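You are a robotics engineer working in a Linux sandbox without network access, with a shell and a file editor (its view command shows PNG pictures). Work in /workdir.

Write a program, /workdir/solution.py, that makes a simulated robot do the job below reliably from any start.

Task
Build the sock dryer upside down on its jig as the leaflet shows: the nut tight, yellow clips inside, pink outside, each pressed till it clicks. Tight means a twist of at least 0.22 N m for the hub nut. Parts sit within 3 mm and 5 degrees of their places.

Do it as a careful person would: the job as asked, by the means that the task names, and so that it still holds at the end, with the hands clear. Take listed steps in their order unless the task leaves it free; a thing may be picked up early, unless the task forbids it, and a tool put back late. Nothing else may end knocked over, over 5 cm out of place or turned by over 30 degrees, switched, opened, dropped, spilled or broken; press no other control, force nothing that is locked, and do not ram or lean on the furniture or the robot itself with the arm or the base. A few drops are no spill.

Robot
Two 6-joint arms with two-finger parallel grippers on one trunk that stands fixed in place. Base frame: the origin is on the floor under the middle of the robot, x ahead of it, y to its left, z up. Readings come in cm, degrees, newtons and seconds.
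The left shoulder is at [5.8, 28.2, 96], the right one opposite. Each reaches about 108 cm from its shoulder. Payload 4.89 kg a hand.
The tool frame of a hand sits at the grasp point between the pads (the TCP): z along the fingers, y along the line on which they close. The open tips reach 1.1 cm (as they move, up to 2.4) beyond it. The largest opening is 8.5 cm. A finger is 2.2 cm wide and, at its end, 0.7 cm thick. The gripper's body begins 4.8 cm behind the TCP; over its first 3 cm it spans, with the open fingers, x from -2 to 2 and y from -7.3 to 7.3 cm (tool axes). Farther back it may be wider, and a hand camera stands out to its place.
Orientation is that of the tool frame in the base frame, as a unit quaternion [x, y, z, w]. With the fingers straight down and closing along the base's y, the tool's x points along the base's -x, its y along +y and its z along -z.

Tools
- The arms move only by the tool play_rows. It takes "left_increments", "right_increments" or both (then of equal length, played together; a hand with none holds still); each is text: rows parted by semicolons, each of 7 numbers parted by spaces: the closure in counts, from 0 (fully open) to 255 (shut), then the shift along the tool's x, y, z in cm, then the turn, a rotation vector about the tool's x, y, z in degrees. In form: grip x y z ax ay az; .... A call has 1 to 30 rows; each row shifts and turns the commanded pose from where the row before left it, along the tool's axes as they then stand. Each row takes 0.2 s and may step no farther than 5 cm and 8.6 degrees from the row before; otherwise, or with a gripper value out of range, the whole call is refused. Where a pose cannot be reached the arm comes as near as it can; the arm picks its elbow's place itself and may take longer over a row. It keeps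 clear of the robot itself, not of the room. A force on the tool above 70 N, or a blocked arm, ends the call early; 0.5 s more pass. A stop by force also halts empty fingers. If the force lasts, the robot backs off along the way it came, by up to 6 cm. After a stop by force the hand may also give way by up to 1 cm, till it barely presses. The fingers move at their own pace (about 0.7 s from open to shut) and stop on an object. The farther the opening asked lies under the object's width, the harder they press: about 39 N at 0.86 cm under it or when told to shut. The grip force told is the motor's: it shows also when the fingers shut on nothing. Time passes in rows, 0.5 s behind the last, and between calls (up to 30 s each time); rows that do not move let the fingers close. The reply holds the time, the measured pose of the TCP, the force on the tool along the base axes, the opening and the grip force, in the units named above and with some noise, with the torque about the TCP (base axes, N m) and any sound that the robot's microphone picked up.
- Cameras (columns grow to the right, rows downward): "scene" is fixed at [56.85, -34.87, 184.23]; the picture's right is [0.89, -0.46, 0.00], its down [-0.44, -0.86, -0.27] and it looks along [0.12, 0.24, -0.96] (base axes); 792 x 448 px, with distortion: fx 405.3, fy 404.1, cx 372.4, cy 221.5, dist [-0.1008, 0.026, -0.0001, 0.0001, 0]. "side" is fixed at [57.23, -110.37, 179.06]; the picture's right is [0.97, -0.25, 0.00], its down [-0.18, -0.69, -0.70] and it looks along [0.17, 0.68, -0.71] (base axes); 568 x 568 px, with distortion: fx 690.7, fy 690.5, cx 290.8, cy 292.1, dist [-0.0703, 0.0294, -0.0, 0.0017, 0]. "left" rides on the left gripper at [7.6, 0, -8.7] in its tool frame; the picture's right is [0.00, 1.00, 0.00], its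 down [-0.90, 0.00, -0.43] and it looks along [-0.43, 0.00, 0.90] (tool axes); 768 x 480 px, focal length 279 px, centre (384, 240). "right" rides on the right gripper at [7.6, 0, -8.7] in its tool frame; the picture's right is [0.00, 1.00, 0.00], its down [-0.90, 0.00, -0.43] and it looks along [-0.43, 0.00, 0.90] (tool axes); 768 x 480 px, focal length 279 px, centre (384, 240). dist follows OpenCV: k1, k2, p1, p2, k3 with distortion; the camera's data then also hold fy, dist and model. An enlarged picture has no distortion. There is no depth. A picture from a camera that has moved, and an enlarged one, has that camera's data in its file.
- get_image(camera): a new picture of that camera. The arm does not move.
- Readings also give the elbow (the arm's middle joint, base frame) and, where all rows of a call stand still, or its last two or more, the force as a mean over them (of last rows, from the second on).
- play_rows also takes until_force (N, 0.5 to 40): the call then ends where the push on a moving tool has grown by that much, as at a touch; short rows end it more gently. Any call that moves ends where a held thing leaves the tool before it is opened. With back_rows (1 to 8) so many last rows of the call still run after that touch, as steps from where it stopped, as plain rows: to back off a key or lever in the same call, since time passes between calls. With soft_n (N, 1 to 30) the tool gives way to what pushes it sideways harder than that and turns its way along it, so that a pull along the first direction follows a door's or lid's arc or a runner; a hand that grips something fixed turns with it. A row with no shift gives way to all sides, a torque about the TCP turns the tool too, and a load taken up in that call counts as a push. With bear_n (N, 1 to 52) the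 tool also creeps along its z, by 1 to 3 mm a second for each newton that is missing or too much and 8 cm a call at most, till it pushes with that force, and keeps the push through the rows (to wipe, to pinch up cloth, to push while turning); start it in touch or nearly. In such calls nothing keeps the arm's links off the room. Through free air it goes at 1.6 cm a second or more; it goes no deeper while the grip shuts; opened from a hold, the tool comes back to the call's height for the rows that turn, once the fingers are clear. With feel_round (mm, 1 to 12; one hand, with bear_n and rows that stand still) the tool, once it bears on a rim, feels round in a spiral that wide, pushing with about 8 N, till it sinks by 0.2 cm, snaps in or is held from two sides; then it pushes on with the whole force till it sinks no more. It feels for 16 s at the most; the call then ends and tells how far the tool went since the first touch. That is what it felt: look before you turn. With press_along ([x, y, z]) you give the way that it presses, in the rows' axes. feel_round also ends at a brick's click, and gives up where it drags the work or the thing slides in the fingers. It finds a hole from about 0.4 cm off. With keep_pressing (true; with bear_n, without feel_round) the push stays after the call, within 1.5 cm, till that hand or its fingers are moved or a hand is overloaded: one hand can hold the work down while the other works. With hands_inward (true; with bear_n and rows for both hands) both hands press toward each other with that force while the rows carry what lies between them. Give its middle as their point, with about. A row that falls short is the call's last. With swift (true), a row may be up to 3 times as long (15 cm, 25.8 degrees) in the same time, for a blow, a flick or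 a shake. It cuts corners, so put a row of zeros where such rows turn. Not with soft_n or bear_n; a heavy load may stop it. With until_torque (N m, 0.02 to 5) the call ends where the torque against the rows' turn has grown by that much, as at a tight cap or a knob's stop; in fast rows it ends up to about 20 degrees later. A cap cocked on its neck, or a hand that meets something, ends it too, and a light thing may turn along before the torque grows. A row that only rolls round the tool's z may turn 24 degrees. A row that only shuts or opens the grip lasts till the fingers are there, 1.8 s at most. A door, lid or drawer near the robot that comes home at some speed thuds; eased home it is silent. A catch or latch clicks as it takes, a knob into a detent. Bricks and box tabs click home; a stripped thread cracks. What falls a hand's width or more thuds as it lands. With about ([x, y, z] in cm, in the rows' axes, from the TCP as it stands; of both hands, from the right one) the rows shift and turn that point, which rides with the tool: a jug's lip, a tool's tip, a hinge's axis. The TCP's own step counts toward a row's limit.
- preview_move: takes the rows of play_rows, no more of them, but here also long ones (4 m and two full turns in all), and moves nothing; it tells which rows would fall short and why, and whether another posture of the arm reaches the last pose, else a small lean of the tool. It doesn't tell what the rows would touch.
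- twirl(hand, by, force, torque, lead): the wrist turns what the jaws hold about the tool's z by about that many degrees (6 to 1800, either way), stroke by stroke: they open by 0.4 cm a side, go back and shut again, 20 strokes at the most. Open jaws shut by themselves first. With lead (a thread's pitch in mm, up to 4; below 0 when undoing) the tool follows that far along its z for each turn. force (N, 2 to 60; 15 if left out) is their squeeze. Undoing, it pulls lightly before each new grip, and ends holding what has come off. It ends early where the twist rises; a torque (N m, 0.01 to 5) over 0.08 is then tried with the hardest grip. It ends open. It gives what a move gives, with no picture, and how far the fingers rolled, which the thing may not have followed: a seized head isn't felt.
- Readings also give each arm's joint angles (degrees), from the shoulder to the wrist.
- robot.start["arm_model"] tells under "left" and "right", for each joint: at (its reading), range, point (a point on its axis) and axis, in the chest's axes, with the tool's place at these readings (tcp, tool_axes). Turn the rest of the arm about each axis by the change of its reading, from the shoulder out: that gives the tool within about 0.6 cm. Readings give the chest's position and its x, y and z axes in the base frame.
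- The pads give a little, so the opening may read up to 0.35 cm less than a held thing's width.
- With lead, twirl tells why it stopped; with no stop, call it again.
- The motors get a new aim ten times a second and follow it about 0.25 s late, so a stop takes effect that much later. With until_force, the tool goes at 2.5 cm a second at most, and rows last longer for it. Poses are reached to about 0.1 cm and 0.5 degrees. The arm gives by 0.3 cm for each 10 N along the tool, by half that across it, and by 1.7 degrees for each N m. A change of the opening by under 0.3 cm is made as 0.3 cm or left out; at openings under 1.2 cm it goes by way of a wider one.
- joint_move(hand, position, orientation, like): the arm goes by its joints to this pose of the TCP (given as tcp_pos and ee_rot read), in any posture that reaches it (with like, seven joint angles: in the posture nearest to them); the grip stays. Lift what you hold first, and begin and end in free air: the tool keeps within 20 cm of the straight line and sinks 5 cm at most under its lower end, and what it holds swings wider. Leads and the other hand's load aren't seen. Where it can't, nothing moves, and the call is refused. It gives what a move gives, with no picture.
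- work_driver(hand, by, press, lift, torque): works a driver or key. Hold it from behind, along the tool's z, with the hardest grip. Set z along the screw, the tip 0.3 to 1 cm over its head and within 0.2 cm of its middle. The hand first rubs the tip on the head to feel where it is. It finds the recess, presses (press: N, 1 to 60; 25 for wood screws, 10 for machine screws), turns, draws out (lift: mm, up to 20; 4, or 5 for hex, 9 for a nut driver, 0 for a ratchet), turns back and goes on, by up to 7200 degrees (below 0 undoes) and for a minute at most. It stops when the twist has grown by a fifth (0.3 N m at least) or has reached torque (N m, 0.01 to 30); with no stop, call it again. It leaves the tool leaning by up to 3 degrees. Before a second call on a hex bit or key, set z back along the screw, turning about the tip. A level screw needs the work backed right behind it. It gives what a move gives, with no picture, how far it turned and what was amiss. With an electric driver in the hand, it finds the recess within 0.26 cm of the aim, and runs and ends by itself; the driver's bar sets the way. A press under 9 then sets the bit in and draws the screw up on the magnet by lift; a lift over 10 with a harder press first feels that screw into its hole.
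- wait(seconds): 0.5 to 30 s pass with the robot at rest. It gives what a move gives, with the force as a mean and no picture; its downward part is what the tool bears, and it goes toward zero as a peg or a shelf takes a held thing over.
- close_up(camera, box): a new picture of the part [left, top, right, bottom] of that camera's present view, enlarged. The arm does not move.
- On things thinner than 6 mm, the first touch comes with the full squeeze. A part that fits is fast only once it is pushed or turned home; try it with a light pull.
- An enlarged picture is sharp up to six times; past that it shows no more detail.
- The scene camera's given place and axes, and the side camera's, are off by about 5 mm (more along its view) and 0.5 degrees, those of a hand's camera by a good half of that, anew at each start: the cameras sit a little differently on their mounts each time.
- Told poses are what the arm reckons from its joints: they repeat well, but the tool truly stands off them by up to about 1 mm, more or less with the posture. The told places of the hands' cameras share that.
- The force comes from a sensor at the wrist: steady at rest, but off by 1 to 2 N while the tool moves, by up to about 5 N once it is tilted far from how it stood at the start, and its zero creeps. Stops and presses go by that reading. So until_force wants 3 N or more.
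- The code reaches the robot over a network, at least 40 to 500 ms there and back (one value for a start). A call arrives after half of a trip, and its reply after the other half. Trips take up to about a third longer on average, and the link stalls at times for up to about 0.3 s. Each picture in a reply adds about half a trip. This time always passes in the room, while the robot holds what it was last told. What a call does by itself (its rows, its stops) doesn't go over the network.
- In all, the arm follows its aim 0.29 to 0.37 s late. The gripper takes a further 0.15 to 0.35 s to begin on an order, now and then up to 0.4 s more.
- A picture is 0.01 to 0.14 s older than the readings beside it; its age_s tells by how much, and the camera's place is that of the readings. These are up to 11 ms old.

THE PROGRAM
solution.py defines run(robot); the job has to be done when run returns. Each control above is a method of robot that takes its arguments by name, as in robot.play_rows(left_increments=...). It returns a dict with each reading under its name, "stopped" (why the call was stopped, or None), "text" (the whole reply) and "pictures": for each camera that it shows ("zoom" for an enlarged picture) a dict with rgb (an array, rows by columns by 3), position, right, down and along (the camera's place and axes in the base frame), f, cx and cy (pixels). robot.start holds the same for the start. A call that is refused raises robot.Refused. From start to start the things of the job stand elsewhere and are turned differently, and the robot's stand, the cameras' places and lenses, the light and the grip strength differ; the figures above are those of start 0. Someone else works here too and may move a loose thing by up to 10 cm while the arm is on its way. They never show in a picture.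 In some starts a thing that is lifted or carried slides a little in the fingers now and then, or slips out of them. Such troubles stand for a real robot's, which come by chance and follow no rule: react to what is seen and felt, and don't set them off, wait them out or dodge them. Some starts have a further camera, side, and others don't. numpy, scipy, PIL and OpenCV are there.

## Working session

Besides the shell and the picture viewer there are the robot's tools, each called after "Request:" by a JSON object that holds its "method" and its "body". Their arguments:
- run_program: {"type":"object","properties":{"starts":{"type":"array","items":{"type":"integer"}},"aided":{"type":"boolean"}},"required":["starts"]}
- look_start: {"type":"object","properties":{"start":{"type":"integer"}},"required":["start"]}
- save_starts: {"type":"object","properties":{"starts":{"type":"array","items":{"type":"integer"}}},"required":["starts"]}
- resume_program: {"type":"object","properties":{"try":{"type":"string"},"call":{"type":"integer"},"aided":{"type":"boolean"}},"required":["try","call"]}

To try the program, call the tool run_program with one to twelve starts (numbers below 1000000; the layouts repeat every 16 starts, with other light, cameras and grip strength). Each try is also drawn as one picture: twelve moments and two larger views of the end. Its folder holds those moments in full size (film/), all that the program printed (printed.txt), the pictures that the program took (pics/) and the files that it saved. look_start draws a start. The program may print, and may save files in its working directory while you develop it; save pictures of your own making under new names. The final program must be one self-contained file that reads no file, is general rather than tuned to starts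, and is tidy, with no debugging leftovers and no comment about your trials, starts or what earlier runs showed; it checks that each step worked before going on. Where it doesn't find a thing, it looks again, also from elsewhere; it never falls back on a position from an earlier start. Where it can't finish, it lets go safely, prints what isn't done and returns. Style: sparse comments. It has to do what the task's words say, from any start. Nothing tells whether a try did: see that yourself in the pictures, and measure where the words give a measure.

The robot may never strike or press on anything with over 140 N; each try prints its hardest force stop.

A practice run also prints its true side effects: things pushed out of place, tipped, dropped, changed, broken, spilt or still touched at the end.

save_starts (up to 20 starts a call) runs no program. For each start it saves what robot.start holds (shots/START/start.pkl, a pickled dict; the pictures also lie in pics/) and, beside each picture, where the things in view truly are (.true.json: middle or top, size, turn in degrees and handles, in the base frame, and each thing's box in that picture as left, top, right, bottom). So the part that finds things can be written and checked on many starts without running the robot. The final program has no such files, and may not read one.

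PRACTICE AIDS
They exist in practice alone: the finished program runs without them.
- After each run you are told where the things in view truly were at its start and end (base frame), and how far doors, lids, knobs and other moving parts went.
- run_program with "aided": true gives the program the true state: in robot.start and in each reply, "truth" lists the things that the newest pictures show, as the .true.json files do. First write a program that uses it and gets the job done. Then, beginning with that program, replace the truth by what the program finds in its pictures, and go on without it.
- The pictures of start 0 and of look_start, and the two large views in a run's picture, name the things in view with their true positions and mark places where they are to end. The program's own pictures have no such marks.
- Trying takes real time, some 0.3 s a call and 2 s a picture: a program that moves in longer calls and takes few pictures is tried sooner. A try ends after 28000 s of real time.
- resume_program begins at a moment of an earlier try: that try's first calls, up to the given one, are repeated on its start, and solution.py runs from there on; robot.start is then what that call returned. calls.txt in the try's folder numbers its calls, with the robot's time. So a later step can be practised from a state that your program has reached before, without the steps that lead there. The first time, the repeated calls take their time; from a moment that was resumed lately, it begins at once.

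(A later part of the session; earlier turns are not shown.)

View /workdir/runs/055_start106/film.png

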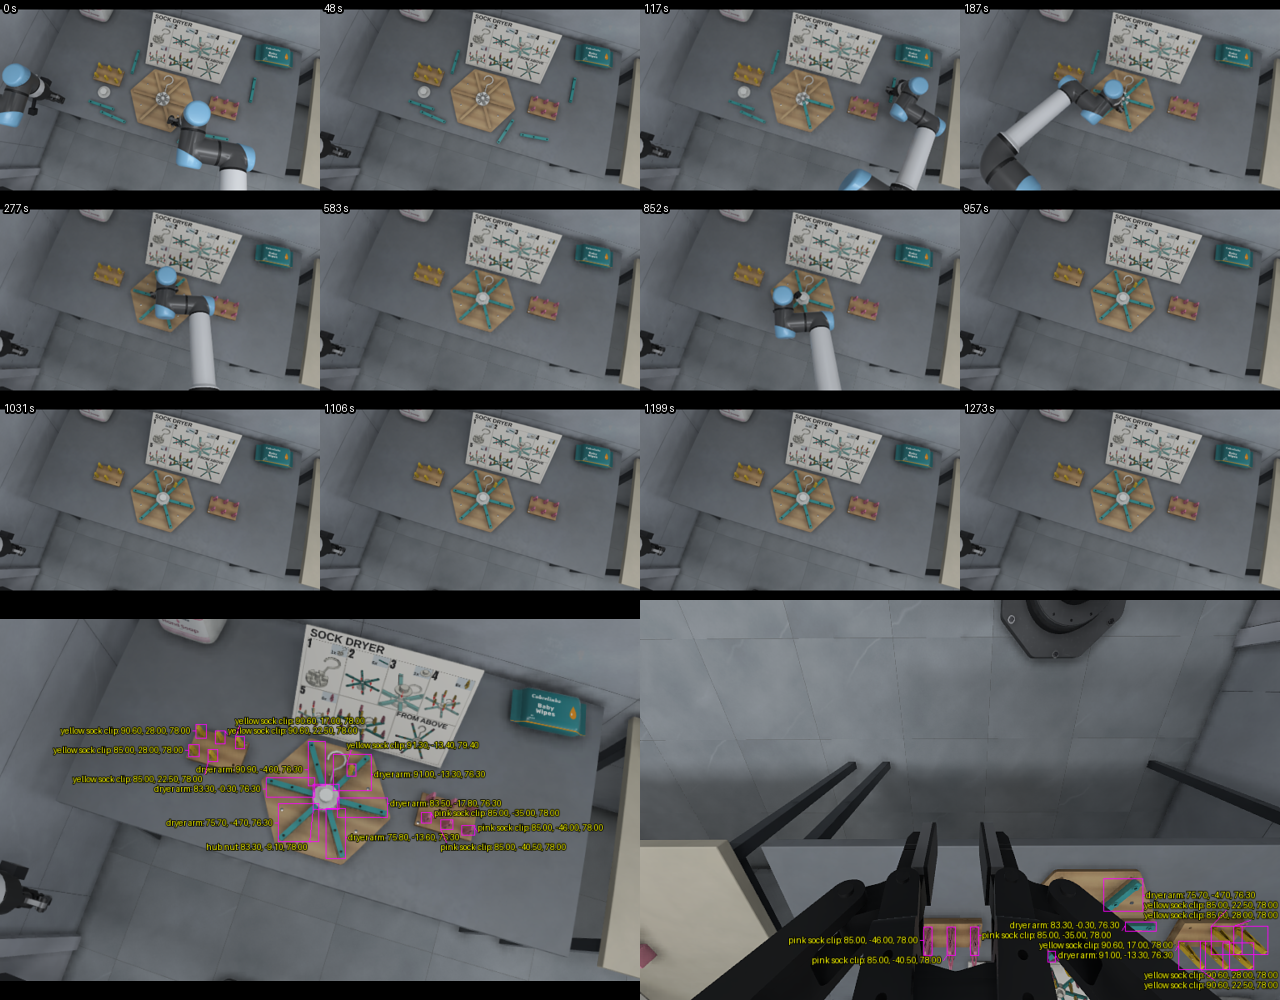

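View /workdir/runs/055_start113/film.png

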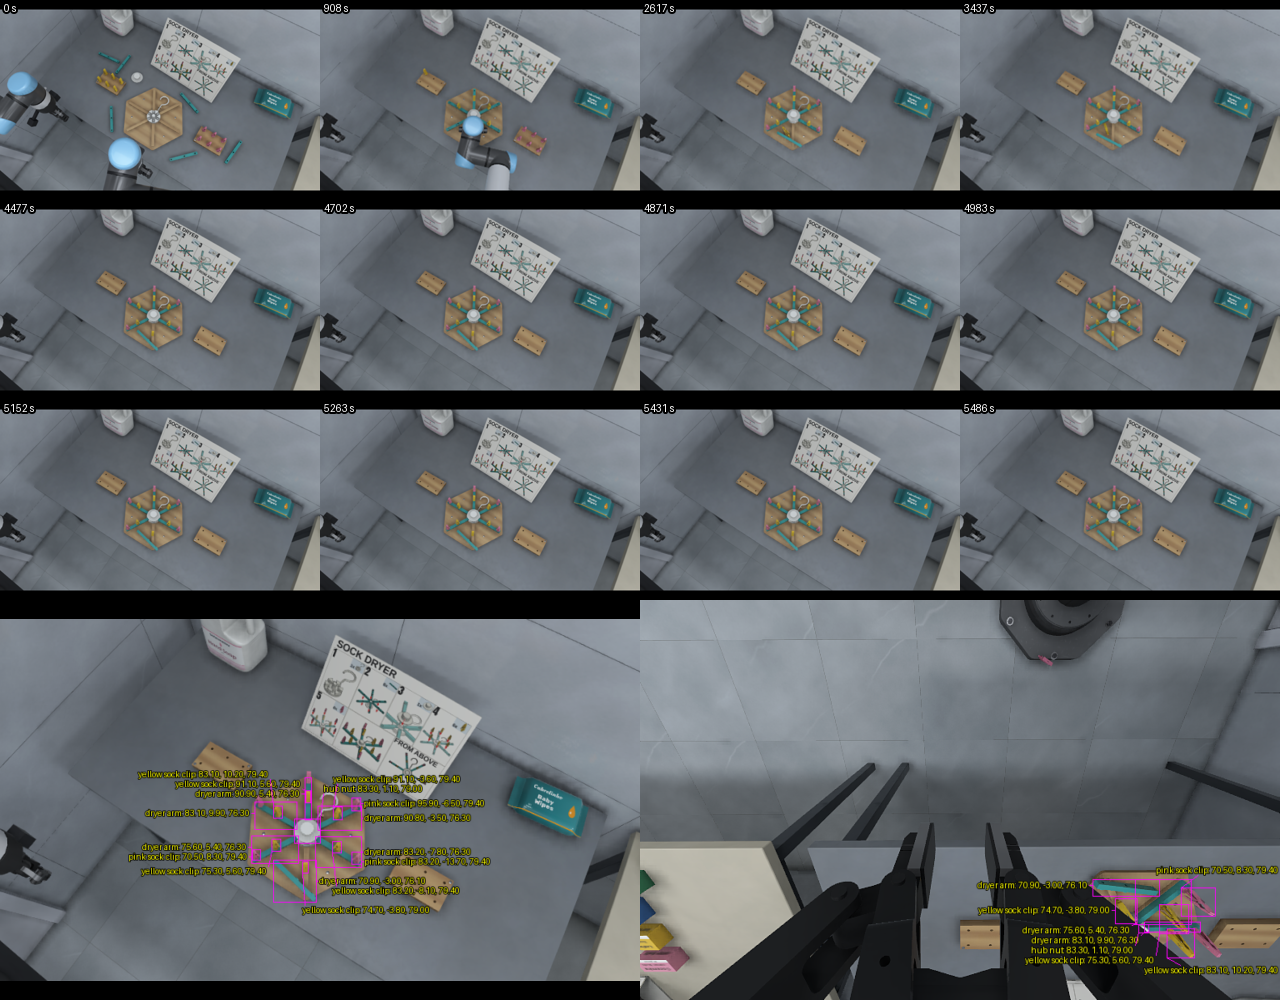

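```bash
cd /workdir && sed -n 700,1180p final.py
```

```text
    return np.sqrt(32.6 - (opening / 2 - 0.6) ** 2) - 3.3


def hand_balls(opening):
    """The hand as balls (x, y, z, radius) in the tool frame."""
    inner, tip = opening / 2, finger_reach(opening)
    balls = [(0, 0, z, 4.0) for z in (-8.8, -12, -15, -18, -21)]
    balls += [(8.4, 0, -9.8, 2.2), (5.2, 0, -11, 1.6), (-4, 0, -10, 2.2)]
    for sign in (1, -1):
        balls += [(x, sign * (inner + 0.35), tip - 0.35, 0.35) for x in (-0.75, 0, 0.75)]
        balls += [(x, sign * (inner + 0.65), tip - back, 0.65) for x in (-0.5, 0.5) for back in (1.2, 2.2, 3.2)]
        balls += [(x, sign * (inner + 1.2), tip - 4.7, 1.3) for x in (-0.7, 0.7)]
        balls += [(0, sign * (inner / 2 + 2.8), -4.6, 2.0), (0, sign * 5.2, -7, 2.1)]
    return np.array(balls, float)


def finger_corners(opening):
    """Corners of the convex pieces of the fingers and the palm, in the tool frame."""
    inner, tip = opening / 2, finger_reach(opening)
    yield [(x, y, z) for x in (-2.2, 2.2) for y in (-7.3, 7.3) for z in (-4.7, -7)]
    for sign in (1, -1):
        yield [(x, sign * (inner + y), tip - back) for x in (-1.2, 1.2)
               for y, back in ((-0.05, -0.1), (0.8, -0.1), (1.4, 0.6), (1.4, 4), (-0.05, 4))]
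        yield [(x, sign * y, z) for x in (-2, 2)
               for y, z in ((inner, tip - 4), (inner + 2.5, tip - 4), (7.3, -6), (1, -6))]


def posture(side, T):
    """The reach left over, the last joint's angle and the wrist's points for a tool pose."""
    sign = 1 if side == "left" else -1
    shoulder = np.array([SHOULDER_X, sign * SHOULDER_Y, SHOULDER_Z])
    wrist = T[:3, 3] - HAND_LENGTH * T[:3, 2] - shoulder
    azimuth = np.arctan2(wrist[1], wrist[0]) + sign * np.arcsin(WRIST_SIDE / max(np.hypot(*wrist[:2]), 20))
    across = np.array([-np.sin(azimuth), np.cos(azimuth), 0.0])
    z = T[:3, 2]
    ahead = np.array([-z[2] * across[1], z[2] * across[0], z[0] * across[1] - z[1] * across[0]])
    ahead /= np.linalg.norm(ahead)
    inner = wrist - WRIST_AHEAD * ahead
    outer = inner + sign * WRIST_SIDE * across
    roll = np.degrees(np.arctan2(T[:3, 1] @ ahead, -T[:3, 0] @ ahead))
    return ARM_LENGTH - np.linalg.norm(outer), roll, np.array([wrist, inner, outer]) + shoulder


def reaches(side, T, spare=0.7):
    left_over, roll, _ = posture(side, T)
    return left_over > spare and abs(roll) < ROLL_LIMIT


def within_reach(side, T, spare=0.3):
    """The pose, drawn toward the shoulder as far as is needed."""
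    for _ in range(6):
        left_over, _, points = posture(side, T)
        if left_over >= spare:
            break
        inward = np.array([SHOULDER_X, SHOULDER_Y if side == "left" else -SHOULDER_Y, points[2, 2]]) - points[2]
        T = shifted(T, (spare - left_over + 0.05) * inward / np.linalg.norm(inward))
    return T


def line(side, start, goal, step):
    """Poses along a straight line; the last joint turns the way that its range allows."""
    swing = np.cross(start[:3, 2], goal[:3, 2])
    swing *= np.degrees(np.arccos(np.clip(start[:3, 2] @ goal[:3, 2], -1, 1))) / max(np.linalg.norm(swing), 1e-9)
    roll_from, roll_to = posture(side, start)[1], posture(side, goal)[1]

    def between(share):
        T = within_reach(side, pose(start[:3, 3] + share * (goal[:3, 3] - start[:3, 3]),
                                    rot(share * swing) @ start[:3, :3]), 0.1)
        missing = roll_from + share * (roll_to - roll_from) - posture(side, T)[1]
        return T @ pose(turn=(0, 0, missing))

    count = max(1, int(np.ceil(distance(start, goal) / step)), int(abs(roll_to - roll_from) / 30))
    while True:
        poses = [between((k + 1) / count) for k in range(count - 1)] + [goal]
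        pairs = list(zip([start] + poses, poses))
        turns = [np.linalg.norm(turn_between(a, b)) for a, b in pairs]
        if max(turns) < 8.3 and max(distance(a, b) for a, b in pairs) < 4.9:
            return poses
        if count > 500:
            raise Trouble("no smooth way for the hand")
        count = max(count + 1, int(sum(turns) / 8.3))


class Hand:
    def __init__(self, robot, side):
        self.robot, self.side = robot, side
        self.sign = 1 if side == "left" else -1
        self.rest = tool((40, 38 * self.sign, 104))
        self.opening = WIDE
        self.part = self.held = self.jig = None
        self.correction = np.eye(4)
        self.heard, self.free_force = "", np.zeros(3)
        self.read(robot.start)
        view = View(robot.start["pictures"][side])
        self.focal, self.centre = view.focal[0], view.centre + 0.5
        self.mounts = [inv(self.pose) @ view.told]

    def read(self, reply):
        self.pose = pose(reply[self.side + "_tcp_pos"],
                         Rotation.from_quat(reply[self.side + "_ee_rot"]).as_matrix())
        self.force = np.array(reply[self.side + "_wrist_force"], float)
        self.torque = np.array(reply[self.side + "_ft_torque"], float)
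        self.width = reply[self.side + "_gripper_width"]
        self.stopped, self.text = reply.get("stopped"), reply["text"]
        self.heard += " ".join(line for line in self.text.splitlines() if line.startswith("heard"))

    def wait(self):
        self.read(self.robot.wait(seconds=0.5))

    def play(self, poses, **options):
        """Goes through the poses, one row each. Returns False if the move was stopped."""
        counts = int(round(np.clip(255 * (1 - self.opening / 8.53), 0, 255)))
        rows, last = [], self.pose
        for T in poses:
            step = np.concatenate([apply(inv(last), T[:3, 3]), turn_between(last, T)])
            rows.append(" ".join([str(counts)] + [f"{value:.4f}" for value in step]))
            last = T
        for first in range(0, len(rows), 30):
            self.read(self.robot.play_rows(**{self.side + "_increments": ";".join(rows[first:first + 30])}, **options))
            if self.stopped:
                return False
        return True

    def move(self, *goals, step=4.0, settle=0, **options):
        poses, last = [], self.pose
        for goal in goals:
            poses += [last] * bool(poses) + line(self.side, last, goal, step)
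            last = goal
        return self.play(poses + [last] * settle, **options)

    def rise(self, height, **options):
        return self.move(within_reach(self.side, raised(self.pose, height), 0.1), **options)

    def contact(self):
        """A frame where the pads hold a part, with y along their closing and x level."""
        closing = self.pose[:3, 1]
        level = np.cross(closing, UP) / np.linalg.norm(np.cross(closing, UP))
        return pose(apply(self.pose, (0, 0, finger_reach(self.width) - 0.6)),
                    np.column_stack([level, closing, np.cross(level, closing)]))

    def downward(self):
        return (-self.pose[2, :3]).round(3).tolist()

    def is_at_rest(self):
        return distance(self.pose, self.rest) < 1

    def is_empty(self):
        return self.width < 0.5

    def push(self):
        """The force on the tool, less what it read in free air."""
        return self.force - self.free_force

    def ease(self):
        """Takes the push off."""
        self.play([shifted(self.pose, 0.9 * self.push() / STIFFNESS)] * 2)

    def set_opening(self, opening):
        self.opening = opening
        self.play([self.pose] * 2)

    def look(self, at=None, size=None):
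        """A picture from the hand's camera; with `at`, enlarged to about `size` cm around that point."""
        if size is None:
            picture = self.robot.get_image(camera=self.side)["pictures"][self.side]
        else:
            local = apply(inv(self.pose @ self.mount() @ self.correction), at)
            half = np.clip(0.5 * size * self.focal / local[2] * np.array([1.6, 1.0]), (64, 40), self.centre)
            middle = np.clip(self.centre + self.focal * local[:2] / local[2], half, 2 * self.centre - half)
            box = [int(v) for v in np.concatenate([middle - half, middle + half])]
            picture = self.robot.close_up(camera=self.side, box=box)["pictures"]["zoom"]
        view = View(picture, self.correction)
        self.mounts.append(inv(self.pose) @ view.told)
        self.pose = view.told @ inv(self.mount())
        for corners in finger_corners(self.width):
            view.hide(apply(self.pose, corners))
        return view

    def mount(self):
        turn = Rotation.from_matrix([T[:3, :3] for T in self.mounts]).mean().as_matrix()
        return pose(np.median([T[:3, 3] for T in self.mounts], 0), turn)


# ---------------------------------------------------------------- keeping clear

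def box(T, middle, half, radius=0.0):
    """A box in the frame T, grown sideways by a radius."""
    return T @ pose(middle), half, radius


def slab(T, half, top, radius=0.0):
    return box(T, (0, 0, top - 2), (*half, 2), radius)


# Parts lying along x on a level top: a clip on a flat face or on a lever, an arm upright, on a side or on its back.
CLIP_LYING = [flat(0, 0, height) @ pose(turn=(0, pitch, 0)) @ flat(0, 0, 0, roll)
              for height, pitch, rolls in ((CLIP_HALF, 90, (90, -90)), (1.22, 97.3, (0, 180))) for roll in rolls]
ARM_LYING = [flat(0, 0, height) @ pose(turn=(roll, 0, 0)) @ flat(0, 0, -0.6)
             for height, roll in ((0.6, 0), (0.7, 90), (0.7, -90), (0.8, 180))]


class Part:
    """An arm, the nut or a clip (kind "yellow" or "pink"); `spoke` tells where it is built in."""

    def __init__(self, kind, place):
        self.kind, self.pose, self.spoke, self.fallen = kind, place, None, False

    def middle(self):
        return apply(self.pose, {"arm": (ARM_MIDDLE, 0, 0.7), "nut": (0, 0, 1.2)}.get(self.kind, (0, 0, 3.4)))

    def along(self):
        return self.pose[:3, 0 if self.kind == "arm" else 2]

    def corners(self, margin):
        if self.kind == "arm":
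            corners = [(x, y, z) for x in (ARM_START, ARM_END) for y in (-ARM_HALF, ARM_HALF) for z in (0, COLLAR_TOP)]
        elif self.kind == "nut":
            corners = rings((NUT_RADIUS, 0), (NUT_RADIUS, NUT_FLANGE), (KNOB_RADIUS, NUT_TOP))
        else:
            corners = [(i * half, k * CLIP_HALF, z) for half, z in ((0.4, 0), *CLIP_OUTLINE) for i in (1, -1) for k in (1, -1)]
        return (np.array(corners)[:, None] + margin * np.vstack([np.eye(3), -np.eye(3)])).reshape(-1, 3)

    def surface(self):
        """Points along the long edges of an arm or a clip, in the base frame."""
        if self.kind == "arm":
            sections = list(itertools.product(np.linspace(ARM_START, ARM_END, 30), (-ARM_HALF, ARM_HALF), (0, ARM_TOP)))
        else:
            halves, heights = zip((0.25, 0), (0.6, PEG_LENGTH), *CLIP_OUTLINE)
            sections = [(i * np.interp(z, heights, halves), k * min(CLIP_HALF, 0.25 + z / 2), z)
                        for z in np.linspace(0, CLIP_TOP, 23) for i in (1, -1) for k in (1, -1)]
        return apply(self.pose, sections)

    def resting(self):
        """How the part would best be laid on the table, its middle over the origin."""
        if self.kind == "nut":
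            return np.eye(4)
        middle, ways = (ARM_MIDDLE, ARM_LYING) if self.kind == "arm" else (CLIP_TOP / 2, CLIP_LYING)
        return flat(-middle, 0, 0) @ max(ways, key=lambda T: T[2, :3] @ self.pose[2, :3])

    def settle(self):
        """Gives a part that lies on a level top the height and the lean that this means."""
        under = self.pose @ inv(self.resting())
        for top in TABLE + np.array([0, PLATE_TOP, BLOCK_TOP]):
            if lean_of(under) < 3 and abs(under[2, 3] - top) < 0.3:
                self.pose = flat(*under[:2, 3], top, yaw_of(under)) @ self.resting()

    def boxes(self):
        if self.kind == "arm":
            return [box(self.pose, (ARM_MIDDLE, 0, 0.7), (ARM_END - ARM_MIDDLE, ARM_HALF, 0.7))]
        if self.kind == "nut":
            return [box(self.pose, (0, 0, top / 2), (0, 0, top / 2), radius)
                    for top, radius in ((NUT_FLANGE, NUT_RADIUS), (NUT_TOP, KNOB_RADIUS))]
        return [box(self.pose, (0, 0, 2.7), (0.92, CLIP_HALF, 1.7)), box(self.pose, (0, 0, 5.6), (0.62, CLIP_HALF, 1.2))]

    def balls(self):
        if self.kind == "arm":
            return np.array([(x, 0, 0.7, 0.75) for x in np.linspace(0, 13, 14)])
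        if self.kind == "nut":
            return np.array([(*at, 0.4) for at in rings((2.9, 0.4), count=16) + rings((1.5, 0.4), count=8)])
        return np.array([(0, 0, 0.3, 0.3)] + [(0, 0, z, 0.9) for z in (2, 3.3, 4.6, 5.9)])


def placed(T, balls):
    return np.column_stack([apply(T, balls[:, :3]), balls[:, 3]])


class Room:
    def __init__(self, boxes):
        self.turns = np.array([T[:3, :3] for T, _, _ in boxes])
        self.middles = np.array([T[:3, 3] for T, _, _ in boxes])
        self.halves = np.array([half for _, half, _ in boxes], float)
        self.radii = np.array([radius for _, _, radius in boxes])

    def gaps(self, balls):
        local = (balls[None, :, :3] - self.middles[:, None]) @ self.turns
        x, y, z = np.moveaxis(np.abs(local) - self.halves[:, None], -1, 0)
        side = np.hypot(np.maximum(x, 0), np.maximum(y, 0)) + np.minimum(np.maximum(x, y), 0) - self.radii[:, None]
        away = np.hypot(np.maximum(side, 0), np.maximum(z, 0)) + np.minimum(np.maximum(side, z), 0)
        return away.min(0) - balls[:, 3]

    def gap(self, balls):
        return float(self.gaps(balls).min())

    def admits(self, part):
        """Whether a part can be where it seems to be. A peg may be in a hole, and an arm in a slot of the hub."""
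        points = part.surface()
        body, slack = (points, 1.2) if part.kind == "arm" else (points[4 * 4:], 0.6)
        return points[:, 2].min() > TABLE - 0.4 and self.gap(np.column_stack([body, np.zeros(len(body))])) > -slack

    def clearance(self, side, T, balls):
        """The gap round a tool pose, for balls in the tool frame and the wrist."""
        wrist = np.column_stack([posture(side, T)[2], np.full(3, 6.5)])
        return self.gap(np.vstack([placed(T, balls), wrist]))

    def nothing_between(self, T, opening):
        """Whether the fingers can shut at a tool pose without catching anything of the room."""
        tip = finger_reach(opening)
        between = [(x, y, tip - back, 0) for x in (-1, -0.5, 0, 0.5, 1) for back in (0.05, 0.6, 1.5)
                   for y in np.linspace(0.15 - opening / 2, opening / 2 - 0.15, 7)]
        return self.gap(placed(T, np.array(between))) > 0

    def route(self, side, start, goal, balls, margin=1.2):
        """Waypoints of a low way that keeps clear."""
        ends = [self.clearance(side, T, balls) for T in (start, goal)]
        level, best = max(start[2, 3], goal[2, 3]), (-np.inf, None)
        for lift, back in ((0, 0), (1.5, 0), (3, 0), (5, 0), (6.5, 0), (8, 0), (3, 8), (8, 8), (12, 0), (8, 16), (16, 16)):
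            tops = [within_reach(side, shifted(T, (-back, 0, level + lift - T[2, 3]))) for T in (start, goal)]
            stops = [start] + [T for T, end in zip(tops, (start, goal)) if distance(T, end) > 0.3] + [goal]
            spare = np.inf
            for a, b in zip(stops, stops[1:]):
                for T in line(side, a, b, 1.2):
                    need = min(margin, *(gap - 0.15 + 0.1 * np.hypot(*(T - end)[:2, 3])
                                         for gap, end in zip(ends, (start, goal))))
                    spare = min(spare, self.clearance(side, T, balls) - need)
            if spare >= 0:
                return stops[1:]
            best = max(best, (spare, stops[1:]), key=lambda entry: entry[0])
        if best[0] < -margin / 2:
            raise Trouble("no clear way for the hand")
        return best[1]


# ---------------------------------------------------------------- grips

HOVER = {"arm": 3.0, "nut": 3.5, "yellow": 4.8, "pink": 4.8}
OPENING = {"arm": 2.4, "nut": 5.2, "yellow": 2.8, "pink": 2.8}
HELD_WIDTH = {"arm": 2 * ARM_HALF, "nut": 2 * KNOB_RADIUS, "yellow": 2 * CLIP_HALF, "pink": 2 * CLIP_HALF}


def tip_corners(width, opening):
    """The fingertips' outer corners, as far out as they come while they shut from an opening to a width."""
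    return [(i * FINGER_HALF, k * (opening / 2 + TIP_THICKNESS), finger_reach(width)) for i in (1, -1) for k in (1, -1)]


def fingertips(kind):
    return tip_corners(HELD_WIDTH[kind], OPENING[kind])


def pinch(x, floor, kind, yaw, tilt, roll=0.0):
    """A grip at x on a part's axis, with the lowest corner of the fingertips at the height `floor`."""
    T = tool((0, 0, 0), yaw, tilt, roll)
    contact = apply(T, (0, 0, finger_reach(HELD_WIDTH[kind]) - 0.6))
    return shifted(T, (x - contact[0], -contact[1], floor - apply(T, fingertips(kind))[:, 2].min()))


def overlap(grip):
    """How much of a clip's length the pads cover."""
    x, _, z = apply(inv(grip), np.outer(np.arange(1.8, CLIP_TOP, 0.05), UP)).T
    return 0.05 * np.sum((np.abs(x) < FINGER_HALF) & (z < finger_reach(2 * CLIP_HALF) - 0.1))


def grips(kind):
    """Tool poses in a part's frame, each with a cost that grows the less plain the grip is."""
    if kind == "arm":
        spots = ((4.0, 0), (9.7, 1), (2.8, 1.5), (6.0, 1), (12.5, 2.5))
        return [(abs(tilt) / 10 + abs(roll) / 2 + extra + (yaw == 180) * 0.8, inv(T) @ pinch(x, 0.15, kind, yaw, tilt, roll))
                for T in ARM_LYING for x, extra in (spots if 45 > lean_of(T) else spots[:3]) for yaw in (0, 180)
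                for tilt in (0, 10, -10, 20, -20, 30, -30, 40, -40) for roll in (0, 6, -6, 12, -12)]
    if kind == "nut":
        return [(tilt / 5, pinch(0, NUT_FLANGE + 0.15, kind, yaw, tilt))
                for yaw in range(0, 360, 15) for tilt in (0, 10, 20, 30, 38, 45)]
    standing = [(abs(tilt - 10) / 8 + (tilt < 0), tool((0, 0, 5.8), yaw, tilt))
                for yaw in (0, 180) for tilt in range(-35, 36, 5)]
    lying = [(5 + extra + abs(tilt) / 30 + abs(roll) / 3, inv(T) @ pinch(x, 0.15, kind, yaw, tilt, roll))
             for T in CLIP_LYING for x, extra in ((3.8, 0), (2.8, 0.5), (4.8, 1.5)) for yaw in (0, 180)
             for tilt in (0, 15, -15, 30, -30, 42, 50, 57) for roll in (0, 6, -6, 12, -12)]
    return standing + [(cost + 2 * max(0.0, 1.3 - overlap(grip)), grip) for cost, grip in lying if overlap(grip) > 0.6]


def squared(kind, grip):
    """What becomes of a grip once the pads have laid the part's faces against them."""
    face = max(np.vstack([np.eye(3), -np.eye(3)]), key=lambda normal: normal @ grip[:3, 1])
    contact = apply(grip, (0, 0, finger_reach(HELD_WIDTH[kind]) - 0.6))
    return pose(contact, np.degrees(np.cross(grip[:3, 1], face)) * (kind != "nut")) @ shifted(grip, -contact)


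def swept(T, opening, points):
    """Those of the points that the pads would meet along the line on which they close."""
    x, _, z = apply(inv(T), points).T
    return points[(np.abs(x) < FINGER_HALF - 0.15) & (z < finger_reach(opening) - 0.2)]


def tight_pinches(room, part):
    """Ways (pose, opening, no step), the plainest first, to lift an arm or a clip however it lies."""
    surface, middle, along = part.surface(), part.middle(), part.along()
    level = along if abs(along[2]) < 0.7 else part.pose[:3, 0]
    spots = np.arange(-6, 7, 1.5) if part.kind == "arm" else np.arange(-3.8, 4, 0.7)
    ways = [(spot, skew) for spot in spots for skew in range(-36, 37, 12)] + [(0, skew) for skew in (80, 90, 100)]
    options = [(abs(spot) / 2 + min(abs(skew), 36) / 12 + abs(tilt) / 30 + abs(roll) / 10, spot, skew + flip, tilt, roll)
               for spot, skew in ways for flip in (0, 180) for tilt in range(-45, 46, 15) for roll in range(-27, 28, 9)]
    for depth, (_, spot, skew, tilt, roll) in itertools.product((0.42, 0.05), sorted(options)):
        at = middle + spot * along
        T = tool(at, bearing(level) + skew, tilt, roll)
        x, y, z = apply(inv(T), surface).T
        y = y[(np.abs(x) < FINGER_HALF + 0.3) & (z < 1.5)]
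        width = np.ptp(y)
        if width < 2.45:
            T = T @ flat(0, (y.max() + y.min()) / 2, 0.3 - finger_reach(width))
            T = raised(T, at[2] - depth - apply(T, tip_corners(width, width + 0.7))[:, 2].min())
            touched = swept(T, width, surface) @ T[:3, 1]
            if len(touched) > 3 and np.ptp(touched) > max(0.4, width - 0.9) and room.nothing_between(T, width + 0.7):
                yield T, width + 0.7, np.zeros(3)


def ways_out(room, part):
    """Level steps by which a part can slide, those that leave the most room round it first."""
    surface = part.surface()

    def gaps(step, height):
        return room.gaps(np.column_stack([surface + step + height * UP, np.zeros(len(surface))]))

    steps = [length * heading(yaw) for length in (2.5, 5) for yaw in range(0, 360, 10)]
    steps = [step for step in steps
             if min(gaps(share * step, 0.3).min() for share in (0.2, 0.4, 0.7, 1)) > min(0.0, gaps(0, 0.3).min()) - 0.1]
    return sorted(steps, key=lambda step: 0.02 * np.linalg.norm(step) - gaps(step, 0.8).mean())


def rakes(room, part):
    """Ways (pose, opening, step), the best first, in which one finger draws a part into the open, or both, shut, push it."""
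    surface, itself = part.surface(), Room(part.boxes())
    options = sorted((abs(aside) + abs(tilt) / 20 + 2 * lift + extra, aside, tilt, flip, lift, opening)
                     for aside in (0, 0.45, -0.45, 0.9, -0.9) for tilt in range(-30, 31, 5) for flip in (90, -90)
                     for lift in (0, 0.35) for opening, extra in ((5.5, 0), (3.5, 0.4), (8, 0.5), (SHUT, 0.3)))
    for step in ways_out(room, part):
        way = step / np.linalg.norm(step)
        rear = surface[surface @ way < np.min(surface @ way) + 0.15]
        low = max(surface[:, 2].min() + 0.12, rear[:, 2].min() - 0.45)
        for _, aside, tilt, flip, lift, opening in options:
            ahead = -TIP_THICKNESS if opening == SHUT else opening / 2
            T = tool(rear.mean(0) + (ahead - 0.45) * way, bearing(way) + flip, tilt) @ flat(aside, 0, -finger_reach(opening))
            T = raised(T, low + lift - apply(T, tip_corners(opening, opening))[:, 2].min())
            if len(swept(T, opening, rear)) and itself.gap(placed(T, hand_balls(opening))) > -0.05:
                yield T, opening, step


def pulls(room, part):
    """Ways (pose, opening, step) in which the shut fingers, stretched out, draw a far part toward the robot."""
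    itself, middle = Room(part.boxes()), part.middle()
    inward = np.array([SHOULDER_X, np.sign(middle[1]) * SHOULDER_Y]) - middle[:2]
    if np.linalg.norm(inward) < ARM_LENGTH + WRIST_AHEAD:
        return
    for step in sorted(ways_out(room, part), key=lambda step: -step[:2] @ inward):
        way = step / np.linalg.norm(step)
        if way[:2] @ inward < 0.5 * np.linalg.norm(inward):
            continue
        for spot, tilt, skew in itertools.product((0, 2, -2, 4.5, -4.5), (25, 33, 40, 46, 52), (0, 15, -15)):
            for T in (tool((0, 0, 0), bearing(-way) + skew, tilt), tool((0, 0, 0), bearing(way) + skew, -tilt)):
                tip = min(apply(T, [(x, 0, finger_reach(SHUT)) for x in (-FINGER_HALF, FINGER_HALF)]), key=lambda at: at[2])
                T = shifted(T, middle + spot * part.along() - 0.4 * UP - tip)
                while itself.gap(placed(T, hand_balls(SHUT))) < 0.15:
                    T = shifted(T, -0.2 * way)
                yield T, SHUT, step


def firm(kind, grip):
    """Whether a grip will do for seating an arm, turning the nut or pressing a clip home."""
    if kind in SOCKET_AT:
        return abs(grip[1, 1]) > 0.99 and grip[2, 2] < -0.77 and grip[2, 3] > 5
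    return np.abs(grip[:3, 1]).max() > 0.99 if kind == "arm" else grip[2, 2] < -0.995


GRIPS = {kind: sorted(grips(kind), key=lambda entry: entry[0]) for kind in OPENING}


# ---------------------------------------------------------------- what lies where, and plans

class World:
    def __init__(self):
        self.jig = self.leaflet = None
        self.blocks, self.parts = [], []

    def of_kind(self, kind):
        return [part for part in self.parts if part.kind == kind]

    def loose(self, kind):
        return [part for part in self.parts if part.kind == kind and part.spoke is None]

    def built(self, kind):
        return {part.spoke: part for part in self.parts if part.kind == kind and part.spoke is not None}

    def room(self, without=None):
```

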